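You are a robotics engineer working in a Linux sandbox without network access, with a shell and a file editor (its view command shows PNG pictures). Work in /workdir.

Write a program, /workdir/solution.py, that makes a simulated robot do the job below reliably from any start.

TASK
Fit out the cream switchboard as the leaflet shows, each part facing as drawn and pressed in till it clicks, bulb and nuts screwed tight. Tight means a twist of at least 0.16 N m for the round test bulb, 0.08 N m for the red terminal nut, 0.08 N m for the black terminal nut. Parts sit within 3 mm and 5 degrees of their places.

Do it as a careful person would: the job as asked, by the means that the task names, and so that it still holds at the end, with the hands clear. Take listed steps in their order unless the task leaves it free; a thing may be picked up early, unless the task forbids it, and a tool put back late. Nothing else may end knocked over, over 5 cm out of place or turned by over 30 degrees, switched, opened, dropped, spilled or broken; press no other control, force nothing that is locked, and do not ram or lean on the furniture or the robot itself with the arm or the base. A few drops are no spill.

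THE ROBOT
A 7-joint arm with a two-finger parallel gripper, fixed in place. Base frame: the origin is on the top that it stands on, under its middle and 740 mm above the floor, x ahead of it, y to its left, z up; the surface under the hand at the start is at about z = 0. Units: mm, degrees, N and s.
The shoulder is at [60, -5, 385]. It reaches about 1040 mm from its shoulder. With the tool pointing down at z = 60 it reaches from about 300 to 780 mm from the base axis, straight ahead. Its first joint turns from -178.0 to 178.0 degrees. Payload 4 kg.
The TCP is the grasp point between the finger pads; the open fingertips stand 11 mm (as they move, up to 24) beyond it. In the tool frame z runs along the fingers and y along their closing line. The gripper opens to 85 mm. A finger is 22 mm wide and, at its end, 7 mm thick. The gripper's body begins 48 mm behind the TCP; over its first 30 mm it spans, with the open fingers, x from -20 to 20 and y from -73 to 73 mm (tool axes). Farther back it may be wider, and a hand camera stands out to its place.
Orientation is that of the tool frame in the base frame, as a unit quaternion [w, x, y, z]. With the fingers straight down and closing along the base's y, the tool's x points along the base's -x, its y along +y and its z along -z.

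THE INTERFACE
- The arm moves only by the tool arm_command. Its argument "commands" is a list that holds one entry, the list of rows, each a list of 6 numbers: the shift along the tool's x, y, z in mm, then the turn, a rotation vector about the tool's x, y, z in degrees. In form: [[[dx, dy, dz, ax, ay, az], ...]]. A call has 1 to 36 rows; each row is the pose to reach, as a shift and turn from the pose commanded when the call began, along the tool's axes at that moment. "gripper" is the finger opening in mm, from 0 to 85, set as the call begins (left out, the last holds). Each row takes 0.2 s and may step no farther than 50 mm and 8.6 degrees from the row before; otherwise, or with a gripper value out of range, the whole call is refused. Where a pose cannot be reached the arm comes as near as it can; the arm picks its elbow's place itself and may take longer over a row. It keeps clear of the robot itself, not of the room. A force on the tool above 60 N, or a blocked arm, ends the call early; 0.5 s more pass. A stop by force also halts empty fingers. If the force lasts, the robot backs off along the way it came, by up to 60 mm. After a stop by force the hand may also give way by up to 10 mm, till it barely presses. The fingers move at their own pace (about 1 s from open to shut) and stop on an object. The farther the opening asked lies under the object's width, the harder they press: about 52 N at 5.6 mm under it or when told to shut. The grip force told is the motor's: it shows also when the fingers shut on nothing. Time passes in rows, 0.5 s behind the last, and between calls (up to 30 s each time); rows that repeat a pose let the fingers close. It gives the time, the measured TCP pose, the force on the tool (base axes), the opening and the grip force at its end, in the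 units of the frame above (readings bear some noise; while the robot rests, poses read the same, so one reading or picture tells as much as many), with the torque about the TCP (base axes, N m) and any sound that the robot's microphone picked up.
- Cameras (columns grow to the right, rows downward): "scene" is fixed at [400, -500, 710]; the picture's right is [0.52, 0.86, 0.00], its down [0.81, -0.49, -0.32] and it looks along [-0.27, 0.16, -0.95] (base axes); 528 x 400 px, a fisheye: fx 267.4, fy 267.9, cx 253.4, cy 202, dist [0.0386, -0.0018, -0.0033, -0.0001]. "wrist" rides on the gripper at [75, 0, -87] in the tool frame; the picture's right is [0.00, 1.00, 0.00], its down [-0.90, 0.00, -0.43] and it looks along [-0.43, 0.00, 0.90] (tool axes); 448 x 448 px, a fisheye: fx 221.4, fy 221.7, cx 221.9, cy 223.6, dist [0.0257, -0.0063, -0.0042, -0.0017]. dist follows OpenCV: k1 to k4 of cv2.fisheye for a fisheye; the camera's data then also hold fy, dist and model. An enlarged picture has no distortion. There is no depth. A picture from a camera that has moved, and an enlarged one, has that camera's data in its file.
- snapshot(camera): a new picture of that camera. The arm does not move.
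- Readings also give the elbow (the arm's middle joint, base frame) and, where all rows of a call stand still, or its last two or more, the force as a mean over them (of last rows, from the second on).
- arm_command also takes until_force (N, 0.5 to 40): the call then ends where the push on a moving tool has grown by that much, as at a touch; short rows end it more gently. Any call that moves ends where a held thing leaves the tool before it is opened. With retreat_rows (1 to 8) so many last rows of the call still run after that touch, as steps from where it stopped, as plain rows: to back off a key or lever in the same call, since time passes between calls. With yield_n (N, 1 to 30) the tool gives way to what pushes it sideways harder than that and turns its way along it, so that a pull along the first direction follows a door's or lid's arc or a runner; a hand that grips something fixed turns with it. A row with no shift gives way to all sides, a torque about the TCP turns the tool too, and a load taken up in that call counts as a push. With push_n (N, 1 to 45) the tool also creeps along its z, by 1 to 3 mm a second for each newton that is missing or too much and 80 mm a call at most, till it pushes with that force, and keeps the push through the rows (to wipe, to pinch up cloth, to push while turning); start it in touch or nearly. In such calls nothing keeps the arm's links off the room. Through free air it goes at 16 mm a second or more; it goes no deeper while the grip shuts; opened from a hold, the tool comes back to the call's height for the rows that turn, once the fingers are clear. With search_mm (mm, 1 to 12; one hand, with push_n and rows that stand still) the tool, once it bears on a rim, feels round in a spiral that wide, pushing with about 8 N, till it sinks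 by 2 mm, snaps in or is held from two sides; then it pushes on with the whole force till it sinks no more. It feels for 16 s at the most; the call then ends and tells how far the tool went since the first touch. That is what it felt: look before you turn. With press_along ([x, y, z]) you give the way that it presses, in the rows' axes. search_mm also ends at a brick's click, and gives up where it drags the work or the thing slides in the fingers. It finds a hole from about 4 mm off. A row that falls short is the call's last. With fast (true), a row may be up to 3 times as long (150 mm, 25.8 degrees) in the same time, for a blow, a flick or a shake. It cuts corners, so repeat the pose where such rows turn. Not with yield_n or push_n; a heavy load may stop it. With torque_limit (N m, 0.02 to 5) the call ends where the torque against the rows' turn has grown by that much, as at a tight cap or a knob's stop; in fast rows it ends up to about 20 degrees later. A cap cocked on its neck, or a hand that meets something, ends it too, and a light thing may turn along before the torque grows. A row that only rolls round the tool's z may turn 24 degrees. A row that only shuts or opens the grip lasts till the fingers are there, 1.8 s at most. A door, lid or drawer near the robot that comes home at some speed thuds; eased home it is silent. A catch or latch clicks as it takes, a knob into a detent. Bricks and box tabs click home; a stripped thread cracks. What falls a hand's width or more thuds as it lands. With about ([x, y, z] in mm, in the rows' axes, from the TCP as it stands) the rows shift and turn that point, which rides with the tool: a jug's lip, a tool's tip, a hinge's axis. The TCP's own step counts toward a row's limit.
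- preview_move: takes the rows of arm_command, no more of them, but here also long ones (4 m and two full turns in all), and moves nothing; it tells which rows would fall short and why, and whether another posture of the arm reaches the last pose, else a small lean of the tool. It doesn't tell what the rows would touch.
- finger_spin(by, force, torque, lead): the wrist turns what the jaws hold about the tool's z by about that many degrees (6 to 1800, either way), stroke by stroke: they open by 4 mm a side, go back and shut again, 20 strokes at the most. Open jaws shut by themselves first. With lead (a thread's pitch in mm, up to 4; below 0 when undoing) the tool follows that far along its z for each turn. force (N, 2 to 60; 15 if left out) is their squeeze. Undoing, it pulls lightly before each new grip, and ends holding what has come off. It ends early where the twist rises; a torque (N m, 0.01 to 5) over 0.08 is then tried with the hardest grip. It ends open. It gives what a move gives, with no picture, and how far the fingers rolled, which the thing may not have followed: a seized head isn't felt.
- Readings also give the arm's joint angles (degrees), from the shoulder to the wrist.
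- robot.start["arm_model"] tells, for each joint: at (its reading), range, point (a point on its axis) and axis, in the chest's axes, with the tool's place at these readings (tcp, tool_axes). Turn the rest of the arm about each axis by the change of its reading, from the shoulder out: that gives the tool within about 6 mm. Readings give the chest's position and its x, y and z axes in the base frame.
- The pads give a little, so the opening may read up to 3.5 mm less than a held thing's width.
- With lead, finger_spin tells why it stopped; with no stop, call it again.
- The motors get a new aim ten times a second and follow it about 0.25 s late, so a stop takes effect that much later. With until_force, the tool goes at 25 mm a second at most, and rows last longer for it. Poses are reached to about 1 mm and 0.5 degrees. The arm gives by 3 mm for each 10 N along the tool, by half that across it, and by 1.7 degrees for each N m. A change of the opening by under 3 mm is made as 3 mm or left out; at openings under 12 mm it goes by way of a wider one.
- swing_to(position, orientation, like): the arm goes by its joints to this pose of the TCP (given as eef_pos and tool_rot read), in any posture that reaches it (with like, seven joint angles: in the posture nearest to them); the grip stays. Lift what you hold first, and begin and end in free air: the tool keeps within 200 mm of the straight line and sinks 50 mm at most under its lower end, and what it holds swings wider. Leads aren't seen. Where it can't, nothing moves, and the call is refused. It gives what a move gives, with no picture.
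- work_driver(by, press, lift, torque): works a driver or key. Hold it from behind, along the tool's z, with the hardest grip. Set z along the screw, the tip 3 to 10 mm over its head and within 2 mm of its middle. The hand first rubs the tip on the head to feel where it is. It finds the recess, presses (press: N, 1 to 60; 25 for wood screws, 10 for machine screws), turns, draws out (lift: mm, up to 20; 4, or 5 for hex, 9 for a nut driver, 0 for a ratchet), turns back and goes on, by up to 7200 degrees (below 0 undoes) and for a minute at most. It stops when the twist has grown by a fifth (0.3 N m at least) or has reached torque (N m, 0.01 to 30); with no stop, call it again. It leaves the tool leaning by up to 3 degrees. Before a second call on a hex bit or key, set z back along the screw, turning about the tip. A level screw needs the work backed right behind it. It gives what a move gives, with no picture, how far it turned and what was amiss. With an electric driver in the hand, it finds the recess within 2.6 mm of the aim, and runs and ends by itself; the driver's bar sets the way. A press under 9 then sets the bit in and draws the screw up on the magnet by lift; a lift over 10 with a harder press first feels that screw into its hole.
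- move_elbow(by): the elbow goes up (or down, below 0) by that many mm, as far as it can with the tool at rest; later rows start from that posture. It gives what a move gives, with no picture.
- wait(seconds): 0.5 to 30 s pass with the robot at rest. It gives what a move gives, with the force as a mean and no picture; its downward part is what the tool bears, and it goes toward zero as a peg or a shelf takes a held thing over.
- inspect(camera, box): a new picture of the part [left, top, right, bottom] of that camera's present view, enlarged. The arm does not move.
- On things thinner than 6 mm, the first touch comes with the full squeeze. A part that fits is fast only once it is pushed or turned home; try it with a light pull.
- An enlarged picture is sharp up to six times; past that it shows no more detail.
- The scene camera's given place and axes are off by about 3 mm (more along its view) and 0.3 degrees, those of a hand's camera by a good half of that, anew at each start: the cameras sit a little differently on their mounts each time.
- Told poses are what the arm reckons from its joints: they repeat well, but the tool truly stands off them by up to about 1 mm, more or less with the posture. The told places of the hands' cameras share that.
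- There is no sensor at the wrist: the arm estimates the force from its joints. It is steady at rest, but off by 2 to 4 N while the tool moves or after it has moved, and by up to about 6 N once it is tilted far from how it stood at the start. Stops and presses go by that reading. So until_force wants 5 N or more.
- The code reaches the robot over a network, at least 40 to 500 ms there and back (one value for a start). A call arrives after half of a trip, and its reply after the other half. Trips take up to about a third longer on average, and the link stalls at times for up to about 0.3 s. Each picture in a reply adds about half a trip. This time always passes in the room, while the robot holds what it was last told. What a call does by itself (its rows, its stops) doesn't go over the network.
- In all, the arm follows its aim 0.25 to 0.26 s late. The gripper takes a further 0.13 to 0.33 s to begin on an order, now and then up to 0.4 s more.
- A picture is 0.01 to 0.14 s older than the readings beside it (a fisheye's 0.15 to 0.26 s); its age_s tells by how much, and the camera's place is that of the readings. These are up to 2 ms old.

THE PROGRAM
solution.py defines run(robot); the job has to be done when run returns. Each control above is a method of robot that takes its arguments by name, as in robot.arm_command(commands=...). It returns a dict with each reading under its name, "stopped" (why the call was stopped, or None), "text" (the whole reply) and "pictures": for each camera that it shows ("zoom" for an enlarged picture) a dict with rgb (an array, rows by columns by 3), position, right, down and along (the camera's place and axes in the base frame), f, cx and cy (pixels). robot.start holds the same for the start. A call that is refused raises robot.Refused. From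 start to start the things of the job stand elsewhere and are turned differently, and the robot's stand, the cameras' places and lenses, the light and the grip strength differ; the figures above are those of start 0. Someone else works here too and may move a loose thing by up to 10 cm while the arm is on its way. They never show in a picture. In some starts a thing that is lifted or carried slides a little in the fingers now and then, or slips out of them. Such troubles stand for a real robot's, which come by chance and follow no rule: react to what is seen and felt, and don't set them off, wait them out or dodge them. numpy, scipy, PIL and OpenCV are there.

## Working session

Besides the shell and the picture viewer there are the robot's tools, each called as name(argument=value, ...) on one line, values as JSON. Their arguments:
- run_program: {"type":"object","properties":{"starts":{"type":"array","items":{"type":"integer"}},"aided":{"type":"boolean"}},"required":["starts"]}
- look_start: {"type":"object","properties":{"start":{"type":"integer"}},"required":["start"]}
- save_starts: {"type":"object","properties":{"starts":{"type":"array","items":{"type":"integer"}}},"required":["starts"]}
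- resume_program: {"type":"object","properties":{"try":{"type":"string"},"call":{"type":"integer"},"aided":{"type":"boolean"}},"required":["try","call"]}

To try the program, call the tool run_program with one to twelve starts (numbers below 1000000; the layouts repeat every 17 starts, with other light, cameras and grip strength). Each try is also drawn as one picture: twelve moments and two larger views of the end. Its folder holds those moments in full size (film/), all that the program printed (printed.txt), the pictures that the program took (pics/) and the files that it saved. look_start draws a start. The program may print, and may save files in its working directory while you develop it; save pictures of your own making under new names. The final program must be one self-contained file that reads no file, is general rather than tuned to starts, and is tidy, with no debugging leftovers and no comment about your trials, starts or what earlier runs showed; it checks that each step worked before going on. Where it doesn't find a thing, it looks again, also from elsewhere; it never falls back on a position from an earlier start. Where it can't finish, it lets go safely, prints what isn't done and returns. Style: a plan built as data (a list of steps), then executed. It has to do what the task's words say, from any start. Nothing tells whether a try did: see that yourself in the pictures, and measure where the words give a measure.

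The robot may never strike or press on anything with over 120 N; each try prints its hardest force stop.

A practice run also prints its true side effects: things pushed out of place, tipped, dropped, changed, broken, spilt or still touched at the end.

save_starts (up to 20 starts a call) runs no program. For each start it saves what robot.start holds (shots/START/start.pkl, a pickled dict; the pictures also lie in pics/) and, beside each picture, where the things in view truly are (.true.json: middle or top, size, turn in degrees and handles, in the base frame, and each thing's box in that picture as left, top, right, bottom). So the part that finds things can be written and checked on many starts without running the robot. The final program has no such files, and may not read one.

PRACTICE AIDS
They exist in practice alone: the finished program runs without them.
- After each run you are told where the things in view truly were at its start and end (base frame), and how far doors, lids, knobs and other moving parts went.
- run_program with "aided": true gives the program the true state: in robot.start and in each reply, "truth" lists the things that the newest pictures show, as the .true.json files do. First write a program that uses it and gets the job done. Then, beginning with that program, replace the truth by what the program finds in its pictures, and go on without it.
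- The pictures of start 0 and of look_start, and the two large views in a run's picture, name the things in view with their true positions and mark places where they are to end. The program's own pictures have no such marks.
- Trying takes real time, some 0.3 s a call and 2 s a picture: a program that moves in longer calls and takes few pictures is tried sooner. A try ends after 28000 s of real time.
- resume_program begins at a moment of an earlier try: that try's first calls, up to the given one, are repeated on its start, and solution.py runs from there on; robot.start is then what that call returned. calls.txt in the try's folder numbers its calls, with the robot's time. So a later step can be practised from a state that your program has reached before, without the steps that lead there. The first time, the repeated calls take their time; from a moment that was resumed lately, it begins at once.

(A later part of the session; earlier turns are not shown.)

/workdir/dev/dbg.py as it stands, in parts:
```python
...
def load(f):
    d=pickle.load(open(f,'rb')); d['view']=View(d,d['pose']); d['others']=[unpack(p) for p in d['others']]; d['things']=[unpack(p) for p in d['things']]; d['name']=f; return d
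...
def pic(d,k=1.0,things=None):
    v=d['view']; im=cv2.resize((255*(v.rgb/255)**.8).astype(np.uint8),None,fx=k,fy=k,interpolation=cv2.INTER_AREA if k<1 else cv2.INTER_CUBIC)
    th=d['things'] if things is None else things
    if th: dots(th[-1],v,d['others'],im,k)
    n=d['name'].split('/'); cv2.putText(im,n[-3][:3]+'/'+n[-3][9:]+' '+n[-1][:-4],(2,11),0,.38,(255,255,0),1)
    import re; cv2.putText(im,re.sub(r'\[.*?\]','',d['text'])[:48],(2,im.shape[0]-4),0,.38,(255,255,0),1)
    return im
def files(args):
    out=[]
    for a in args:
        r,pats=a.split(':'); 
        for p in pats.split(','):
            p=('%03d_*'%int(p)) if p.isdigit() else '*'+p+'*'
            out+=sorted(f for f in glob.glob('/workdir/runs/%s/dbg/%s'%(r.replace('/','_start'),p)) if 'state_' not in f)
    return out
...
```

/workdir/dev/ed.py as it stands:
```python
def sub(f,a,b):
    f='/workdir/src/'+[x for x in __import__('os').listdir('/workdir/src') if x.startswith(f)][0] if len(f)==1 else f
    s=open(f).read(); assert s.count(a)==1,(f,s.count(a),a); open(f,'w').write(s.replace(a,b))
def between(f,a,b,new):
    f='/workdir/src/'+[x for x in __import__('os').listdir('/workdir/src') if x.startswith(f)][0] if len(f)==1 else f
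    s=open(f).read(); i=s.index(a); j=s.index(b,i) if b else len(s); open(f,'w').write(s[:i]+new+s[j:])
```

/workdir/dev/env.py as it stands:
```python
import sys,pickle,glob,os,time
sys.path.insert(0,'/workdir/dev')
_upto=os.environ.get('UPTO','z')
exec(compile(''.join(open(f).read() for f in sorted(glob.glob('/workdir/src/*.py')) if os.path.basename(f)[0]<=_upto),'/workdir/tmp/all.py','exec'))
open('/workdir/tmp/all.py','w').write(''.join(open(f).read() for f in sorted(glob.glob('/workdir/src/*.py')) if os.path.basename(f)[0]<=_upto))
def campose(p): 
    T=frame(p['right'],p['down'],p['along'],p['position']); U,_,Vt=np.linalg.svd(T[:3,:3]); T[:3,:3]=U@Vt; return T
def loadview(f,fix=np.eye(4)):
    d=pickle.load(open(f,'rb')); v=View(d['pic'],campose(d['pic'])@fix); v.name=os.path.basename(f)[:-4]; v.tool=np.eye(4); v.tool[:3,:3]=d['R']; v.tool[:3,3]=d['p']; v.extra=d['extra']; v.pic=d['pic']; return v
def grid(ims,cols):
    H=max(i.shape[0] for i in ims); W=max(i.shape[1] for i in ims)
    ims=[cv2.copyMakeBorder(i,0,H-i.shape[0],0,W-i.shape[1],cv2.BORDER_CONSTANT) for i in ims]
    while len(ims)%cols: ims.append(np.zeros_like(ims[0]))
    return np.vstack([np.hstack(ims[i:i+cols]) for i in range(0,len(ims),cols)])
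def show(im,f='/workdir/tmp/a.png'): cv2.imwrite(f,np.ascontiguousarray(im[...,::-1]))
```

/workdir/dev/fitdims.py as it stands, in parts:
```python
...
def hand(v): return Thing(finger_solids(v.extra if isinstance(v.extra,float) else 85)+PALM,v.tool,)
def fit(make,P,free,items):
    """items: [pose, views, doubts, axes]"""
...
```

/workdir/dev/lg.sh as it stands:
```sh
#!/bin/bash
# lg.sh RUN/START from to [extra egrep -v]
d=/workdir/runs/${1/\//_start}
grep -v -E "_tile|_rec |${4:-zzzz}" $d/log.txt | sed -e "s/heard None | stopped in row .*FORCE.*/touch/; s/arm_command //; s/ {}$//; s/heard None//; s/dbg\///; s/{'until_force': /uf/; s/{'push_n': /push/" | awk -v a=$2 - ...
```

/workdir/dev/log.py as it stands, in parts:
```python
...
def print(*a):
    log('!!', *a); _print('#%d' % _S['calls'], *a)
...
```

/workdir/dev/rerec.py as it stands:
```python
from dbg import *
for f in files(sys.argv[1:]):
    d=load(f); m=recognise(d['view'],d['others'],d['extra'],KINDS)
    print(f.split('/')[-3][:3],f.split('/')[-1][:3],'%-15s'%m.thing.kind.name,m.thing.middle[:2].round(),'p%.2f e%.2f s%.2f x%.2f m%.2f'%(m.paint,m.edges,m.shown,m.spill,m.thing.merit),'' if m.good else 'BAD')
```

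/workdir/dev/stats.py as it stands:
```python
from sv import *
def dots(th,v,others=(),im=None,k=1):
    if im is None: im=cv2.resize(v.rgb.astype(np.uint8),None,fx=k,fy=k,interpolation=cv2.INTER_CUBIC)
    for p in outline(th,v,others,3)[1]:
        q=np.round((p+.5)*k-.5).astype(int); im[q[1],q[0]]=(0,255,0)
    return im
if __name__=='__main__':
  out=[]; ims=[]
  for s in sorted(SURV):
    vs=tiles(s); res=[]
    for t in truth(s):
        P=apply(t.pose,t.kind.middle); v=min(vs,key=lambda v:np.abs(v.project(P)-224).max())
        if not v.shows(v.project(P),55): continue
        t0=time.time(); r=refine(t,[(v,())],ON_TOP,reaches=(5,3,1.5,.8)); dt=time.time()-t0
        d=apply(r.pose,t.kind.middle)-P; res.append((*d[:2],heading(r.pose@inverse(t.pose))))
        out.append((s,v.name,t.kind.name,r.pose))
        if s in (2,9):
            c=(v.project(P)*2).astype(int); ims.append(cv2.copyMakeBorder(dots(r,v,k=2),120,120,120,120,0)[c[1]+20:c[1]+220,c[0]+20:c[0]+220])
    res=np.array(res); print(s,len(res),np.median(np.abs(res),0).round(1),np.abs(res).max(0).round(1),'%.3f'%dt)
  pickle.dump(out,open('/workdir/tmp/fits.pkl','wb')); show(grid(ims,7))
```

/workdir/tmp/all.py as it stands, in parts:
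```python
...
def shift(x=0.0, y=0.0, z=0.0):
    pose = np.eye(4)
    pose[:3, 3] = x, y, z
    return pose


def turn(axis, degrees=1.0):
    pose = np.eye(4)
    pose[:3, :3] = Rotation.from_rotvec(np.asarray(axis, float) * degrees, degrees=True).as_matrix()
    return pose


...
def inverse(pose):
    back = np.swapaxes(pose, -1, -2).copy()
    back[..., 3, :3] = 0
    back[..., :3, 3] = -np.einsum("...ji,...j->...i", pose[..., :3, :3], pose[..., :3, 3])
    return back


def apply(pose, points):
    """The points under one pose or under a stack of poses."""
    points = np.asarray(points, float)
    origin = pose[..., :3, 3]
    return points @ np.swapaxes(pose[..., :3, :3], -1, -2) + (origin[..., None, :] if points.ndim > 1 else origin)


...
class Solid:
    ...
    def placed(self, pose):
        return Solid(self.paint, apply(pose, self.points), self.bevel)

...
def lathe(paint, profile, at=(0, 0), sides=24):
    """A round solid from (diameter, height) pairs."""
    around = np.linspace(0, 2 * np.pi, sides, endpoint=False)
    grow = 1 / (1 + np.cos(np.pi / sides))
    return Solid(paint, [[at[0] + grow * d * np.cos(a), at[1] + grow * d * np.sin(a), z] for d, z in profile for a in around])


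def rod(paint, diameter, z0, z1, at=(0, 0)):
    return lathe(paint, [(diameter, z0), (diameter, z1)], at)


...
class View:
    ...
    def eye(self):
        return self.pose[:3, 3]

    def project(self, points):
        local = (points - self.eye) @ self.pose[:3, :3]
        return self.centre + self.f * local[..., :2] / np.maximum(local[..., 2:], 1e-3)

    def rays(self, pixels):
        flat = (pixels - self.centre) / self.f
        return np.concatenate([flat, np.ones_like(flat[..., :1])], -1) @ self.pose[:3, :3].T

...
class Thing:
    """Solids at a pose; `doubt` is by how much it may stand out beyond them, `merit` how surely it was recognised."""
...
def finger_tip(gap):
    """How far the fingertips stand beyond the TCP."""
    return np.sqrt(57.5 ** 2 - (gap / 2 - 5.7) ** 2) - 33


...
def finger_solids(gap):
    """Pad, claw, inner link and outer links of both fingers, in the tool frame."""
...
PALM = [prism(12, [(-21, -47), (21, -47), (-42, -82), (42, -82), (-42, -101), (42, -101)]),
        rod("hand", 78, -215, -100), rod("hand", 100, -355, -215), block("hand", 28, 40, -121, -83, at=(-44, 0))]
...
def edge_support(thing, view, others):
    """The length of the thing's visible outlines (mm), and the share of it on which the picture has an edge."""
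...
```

View /workdir/tmp/a.png

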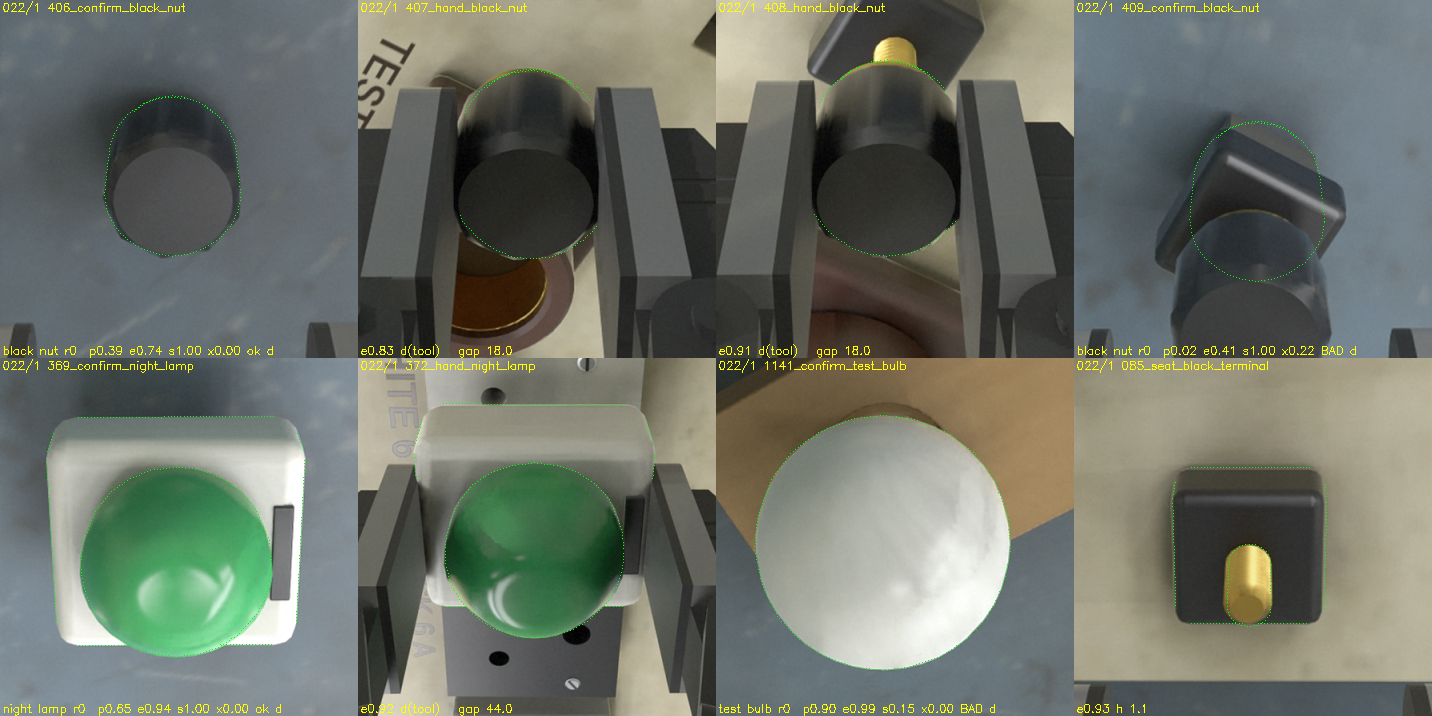

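```bash
cd /workdir/dev && export OMP_NUM_THREADS=1 OPENBLAS_NUM_THREADS=1
python3 -c "
import json;d=json.load(open('/workdir/shots/1/pics/000_scene.true.json'));print(d['things'][0])"; cat fitdims.py | head -60
python3 - <<'E'
from dbg import *
np.set_printoptions(suppress=True)
d=load(files(['022/1:369'])[0]); v=d['view']; t=d['things'][1]; t0=d['things'][0]
for px in [(275,506),(294,506),(290,600),(271,600)]:
    p=np.array([px[0],px[1]-358])/0.8; r=v.rays(p); T=inverse(t.pose); e=apply(T,v.eye); rr=T[:3,:3]@r
    print((e+rr*(18.1-e[2])/rr[2]).round(1))
ims=[]
for f in files(['022/1:406,408,261,260']):
    d=load(f); ims.append(cv2.resize((255*(d['view'].rgb/255)**.55).astype(np.uint8),None,fx=.85,fy=.85) if '40' in f[-26:] else pic(d,.85))
show(grid(ims,4))
E
```

```text
{'name': 'black terminal', 'centre': [541.0, -38.0, 10.0], 'size': [20.0, 20.0, 36.0], 'yaw': 17.0, 'tilt': 90, 'foot_top_z': [0.0, 20.0], 'box': [119, 221, 127, 229]}
from env import *
from stats import dots
from scipy.optimize import least_squares
exec(open('/workdir/dev/t_common.py').read().split('_hop=')[0])
FIX=shift(-.34,.21,1.02)@turn([.1,.29,-.26])
def views(pat): return [loadview(f,FIX) for f in sorted(glob.glob('/workdir/runs/'+pat))]
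def hand(v): return Thing(finger_solids(v.extra if isinstance(v.extra,float) else 85)+PALM,v.tool,)
def fit(make,P,free,items):
    """items: [pose, views, doubts, axes]"""
    P=dict(P)
    for it,reach in enumerate((2.5,2,1.5,1,1,.7,.7,.5)):
        S=make(P); A=[];B=[];W=[]; n=len(free); N=n+6*len(items)
        for i,(pose,vs,doubts,axes) in enumerate(items):
            th=Thing(S,pose); piv=pose[:3,3]; basis=np.kron(np.eye(2),axes[:3,:3])
            for v in vs:
                oth=[hand(v)]+[o for o in getattr(v,'oth',[])]
                rows,off,cl,sp=edge_equations(th,v,oth,reach,piv); pts,px,nr=outline(th,v,oth)
                if not len(px): continue
                J=np.zeros((len(px),N)); J[:,n+6*i:n+6*i+6]=rows[:,:6]@basis
                loc=apply(inverse(pose),pts); d=rows[:,:3]@pose[:3,:3]; dn=unit(d)
                sup=lambda s:(dn@s.points.T).max(1)+s.bevel
                own=np.argmin([np.abs(sup(s)-np.sum(dn*loc,1))+np.maximum((loc@s.planes[:,:3].T+s.planes[:,3]).max(1),0) for s in S],0)
                base=np.array([sup(s) for s in S])[own,np.arange(len(px))]
                for j,k in enumerate(free):
                    S2=make({**P,k:P[k]+.05}); J[:,j]=(np.array([sup(s) for s in S2])[own,np.arange(len(px))]-base)/.05*np.linalg.norm(d,axis=1)
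                sc=v.scale(piv); A.append((J/sc,off/sc,cl,sp/sc))
        x=solve(A,np.concatenate([np.full(n,1.)]+[np.array(i[2],float) for i in items]),np.zeros(N))
        for j,k in enumerate(free): P[k]+=x[j]
        for i,item in enumerate(items): item[0]=moved(item[0],np.kron(np.eye(2),item[3][:3,:3])@x[n+6*i:n+6*i+6],item[0][:3,3])
    print({k:round(float(P[k]),1) for k in free}); ims=[]
    for pose,vs,_,_ in items:
        th=Thing(make(P),pose); print('  ',pose[:3,3].round(1),'tilt %.1f'%angle(pose[:3,2],Z),[round(float(edge_support(th,v,[hand(v)])[1]),2) for v in vs])
        for v in vs[:3]:
            c=(v.project(np.mean(th.bounds(),0))).astype(int); r=int(np.linalg.norm(np.subtract(*Thing(th.solids,np.eye(4)).bounds()))*.55*v.scale(pose[:3,3])); k=140/r
            im=dots(th,v,[hand(v)]+getattr(v,'oth',[]),k=k); c=(c*k).astype(int); ims.append(cv2.copyMakeBorder(im,140,140,140,140,0)[c[1]:c[1]+280,c[0]:c[0]+280])
    return ims
I=np.eye(4); FREE=(3,3,3,3,3,3)
def inhand(pat,pose_in_tool):
    return [[v.tool@pose_in_tool,[v],(2,2,2,.5,2,.5),v.tool] for v in views(pat)]
ims=[]; which=sys.argv[1:]
if 'nut' in which:
    mk_=lambda P:[lathe('red',[(P['d1'],P['h0']),(P['D'],P['h1']),(P['D'],P['h2']),(P['dt'],P['H'])]),rod('brass',P['d0'],0,P['h0'])]
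    ims+=fit(mk_,dict(d0=15,h0=3,d1=16,h1=6,D=18.4,h2=17,dt=16,H=19.5),['d0','h0','d1','h1','D','h2','dt','H'],
      [[PARTS['rn'].pose,views('007_start0/m_red_terminal_nut15*'),ON_TOP,I],[PARTS['bn'].pose,views('007_start0/m_bnut*'),ON_TOP,I]]+inhand('017_start0/rn_[12].pkl',inverse(shift(z=3+finger_tip(18.4))@turn(Y,180))))
if 'knob' in which:
    mk_=lambda P:[lathe('blue',[(P['d0'],0),(P['D'],P['h2']),(P['dt'],P['H'])]),block('white',P['w'],P['l'],P['H'],P['H']+.1,at=(0,P['y']))]
    ims+=fit(mk_,dict(d0=24.5,D=24.5,h2=15,dt=22,H=17,w=1.8,l=9,y=6),['d0','D','h2','dt','H','w','l','y'],
      [[PARTS['knob'].pose,views('007_start0/m_regulator_knob14*'),ON_TOP,I],[seat(KNOB),views('016_start0/knob_[34].pkl'),(2,2,.5,.1,.1,5),I]])
if 'holder' in which:
    mk_=lambda P:[block('brown',50,50,0,P['h'],2),peg('grey',42,42),lathe('brown',[(P['d0'],P['h']),(P['D'],P['H']-1),(P['D']-2,P['H'])],sides=36),rod('hole',P['b'],P['H'],P['H']+.05),*screws(P['h'],itertools.product((-P['s'],P['s']),repeat=2))]
    vs=views('015_start0/holder_[34].pkl')+views('016_start0/rt_4.pkl')+views('020_start0/lamp_4.pkl')+views('020_start0/bt_4.pkl')
    for v in vs: v.oth=[Thing(BOARD,BP)]
    ims+=fit(mk_,dict(h=9,d0=37,D=37,H=29,b=28.5,s=19.4),['h','d0','D','H','b','s'],[[PARTS['holder'].pose,views('007_start0/m_bulb_holder2*'),ON_TOP,I],[seat(HOLDER),vs[::-1],(2,2,.5,.1,.1,1),I]])
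if 'bulb' in which:
    mk_=lambda P:[lathe('white',[(P['n'],P['hn'])]+cap(P['D'],P['c'],P['H'],-24)),rod('white',P['n'],0,P['hn']),lathe('steel',[(P['d'],0),(P['d'],-P['l']),(P['t'],-P['L'])])]
    ims+=fit(mk_,dict(n=26.6,hn=3.6,D=45,c=30.5,H=53,d=25.8,l=14,t=17,L=19),['n','hn','D','c','H','d','l','t','L'],[[PARTS['bulb'].pose,views('007_start0/m_bulb_L*')+views('005_start0/p05*'),FREE,I]]+inhand('017_start0/bulb_[12].pkl',inverse(shift(z=23.5+finger_tip(45))@turn(Y,180))))
if 'lamp' in which:
    mk_=lambda P:[block('white',P['w'],P['l'],0,P['h'],P['b']),lathe('green',[(P['d0'],P['h'])]+cap(P['D'],P['c'],P['H']),at=(0,P['y'])),*[lathe('brass',[(d,0),(d,-P['p']+1),(d-2,-P['p'])],at,12) for d,at in zip((P['de'],P['dp'],P['dp']),((0,P['ye']),(-P['xp'],P['yp']),(P['xp'],P['yp'])))]]
    P=dict(w=40,l=44,h=18,b=4,d0=30,D=33.5,c=22,H=33.5,y=0,p=14,de=7,dp=4.8,ye=12.5,xp=9.5,yp=-9.5)
    ims+=fit(mk_,P,list(P),[[PARTS['lamp'].pose,views('007_start0/m_green*')+views('005_start0/p03*'),(3,3,.3,.3,.3,3),I],[seat(NIGHT_LAMP),views('020_start0/lamp_[34].pkl'),(2,2,.5,.1,.1,1),I],[shift(380,-100)@NIGHT_LAMP.rests[0],[],FREE,I]][:2])
[-8.7 16.9 18.1]
[-8.7 20.1 18.1]
[ 9.3 20.2 18.1]
[ 9.3 16.8 18.1]
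```

View /workdir/tmp/a.png

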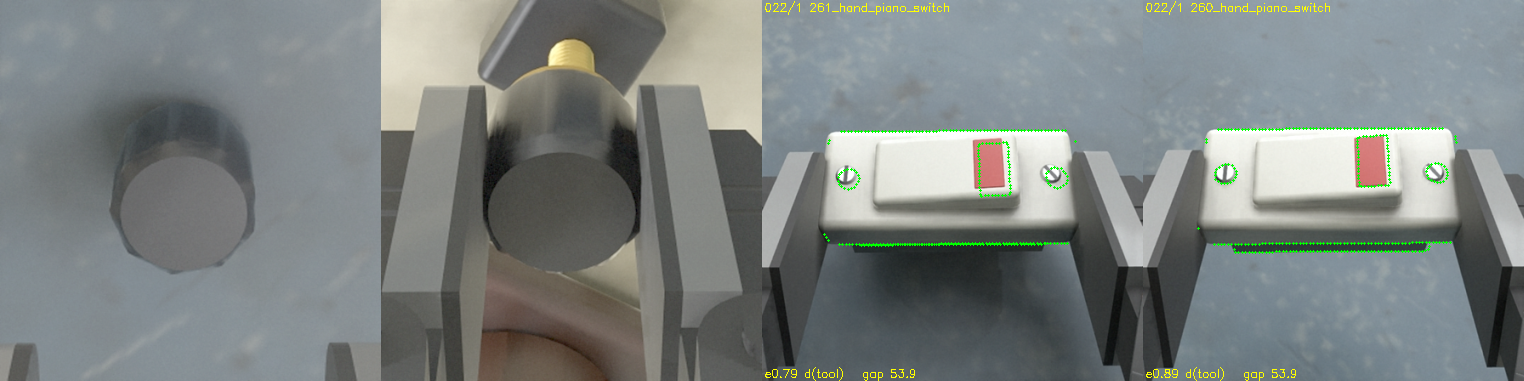

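```bash
cd /workdir/dev && export OMP_NUM_THREADS=1 OPENBLAS_NUM_THREADS=1 && grep -E "confirm_night_lamp" ../runs/022_start1/log.txt | awk '{print $NF}' | tr '\n' ' '; python3 - <<'E'
from dbg import *
np.set_printoptions(suppress=True)
v=loadview('/workdir/runs/020_start0/lamp_4.pkl'); S=shift(270,149.4)@turn(Z,270)@shift(-6,40,61)
im=v.rgb.astype(np.uint8).copy(); p=v.project(apply(S,[[0,0,18],[0,30,18]])).astype(int); cv2.arrowedLine(im,tuple(p[0].tolist()),tuple(p[1].tolist()),(255,0,0),2)
ims=[cv2.resize(im,None,fx=.85,fy=.85)]
for f in files(['022/1:366,371']):
    d=load(f); v=d['view']; im=pic(d,.85); p=(v.project(apply(d['things'][-1].pose,[[0,0,18],[0,30,18]]))*.85).astype(int); cv2.arrowedLine(im,tuple(p[0].tolist()),tuple(p[1].tolist()),(255,0,0),2); ims.append(im)
v=loadview('/workdir/runs/017_start0/rn_2.pkl'); ims.append(cv2.resize(v.rgb.astype(np.uint8)[124:324,124:324],(380,380),interpolation=cv2.INTER_CUBIC))
show(grid(ims,4))
E
```

```text
0.1] -179.7] -0.] -0.1] 0.6] 0.3] 0.4] 0.1] -0.1] 0.4] 0.1] 0.6] 0.3] -0.1] 
```

View /workdir/tmp/a.png

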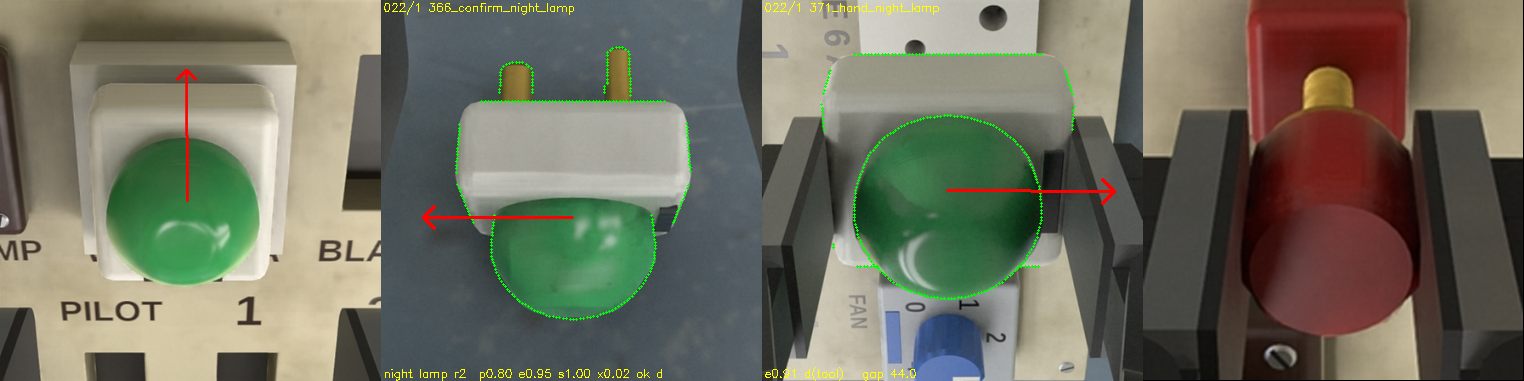

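```bash
cd /workdir/dev && export OMP_NUM_THREADS=1 OPENBLAS_NUM_THREADS=1 && python3 - <<'E'
s=open('fitdims.py').read()
a=s.index('def fit(make'); b=s.index('I=np.eye(4); FREE')
body=s[a:b].replace("oth=[hand(v)]+[o for o in getattr(v,'oth',[])]","oth=v.oth").replace("edge_support(th,v,[hand(v)])","edge_support(th,v,v.oth)").replace("[hand(v)]+getattr(v,'oth',[])","v.oth")
open('fit2.py','w').write('from dbg import *\nnp.set_printoptions(suppress=True)\n'+body+'''
I=np.eye(4)
def item(f,doubts,which=0,hand=False):
    d=load(f); v=d['view']; v.oth=d['others']; return [d['things'][which].pose,[v],doubts,d['extra'] if hand else I]
''')
E
cat > f1.py <<'E'
from fit2 import *
mk_=lambda P:[lathe('red',[(P['D'],P['h1']),(P['D'],P['h2'])],sides=12).placed(turn(Z,15)),rod('red',P['dt'],P['h2'],P['H']),rod('brass',P['d0'],0,P['h1'])]
d=load(files(['022/1:407'])[0]); inh=inverse(d['extra'])@d['things'][0].pose
its=[item(files(['022/1:406'])[0],(3,3,.3,.3,.3,10),1)]
for n in (407,408):
    it=item(files(['022/1:%d'%n])[0],(.5,.3,.5,.3,.3,.3),0,True); it[0]=it[3]@inh; its.append(it)
FIX=shift(-.34,.21,1.02)@turn([.1,.29,-.26])
for f in glob.glob('/workdir/runs/017_start0/rn_[12].pkl'):
    v=loadview(f,FIX); v.oth=[Thing(finger_solids(18)+PALM,v.tool)]; its.append([v.tool@inverse(shift(z=3+finger_tip(18.4))@turn(Y,180)),[v],(1,.5,1,.3,.3,.3),v.tool])
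for f in glob.glob('/workdir/runs/007_start0/m_red_terminal_nut15*'):
    v=loadview(f,FIX); v.oth=[]; its.append([shift(518,-183),[v],(3,3,.2,.1,.1,10),I])
P=dict(D=18.3,h1=3.8,h2=17.5,dt=16.2,H=19.7,d0=15.2)
show(grid(fit(mk_,P,list(P),its),4))
E
python3 f1.py
```

```text
{'D': 18.3, 'h1': 3.9, 'h2': 18.6, 'dt': 16.5, 'H': 19.6, 'd0': 14.5}
   [ 523.5 -111.2    0.1] tilt 0.1 [0.77]
   [472.9  69.  115.4] tilt 0.3 [0.92]
   [472.6  68.5  69.4] tilt 0.5 [0.89]
   [335.8 284.1 115.1] tilt 0.2 [0.95]
   [335.8 284.6  71.4] tilt 0.2 [0.94]
   [ 517.9 -182.8    0. ] tilt 0.0 [0.9]
   [ 517.9 -183.8    0. ] tilt 0.0 [0.89]
   [ 518.  -183.8   -0. ] tilt 0.0 [0.94]
   [ 517.8 -183.2   -0. ] tilt 0.0 [0.92]
```

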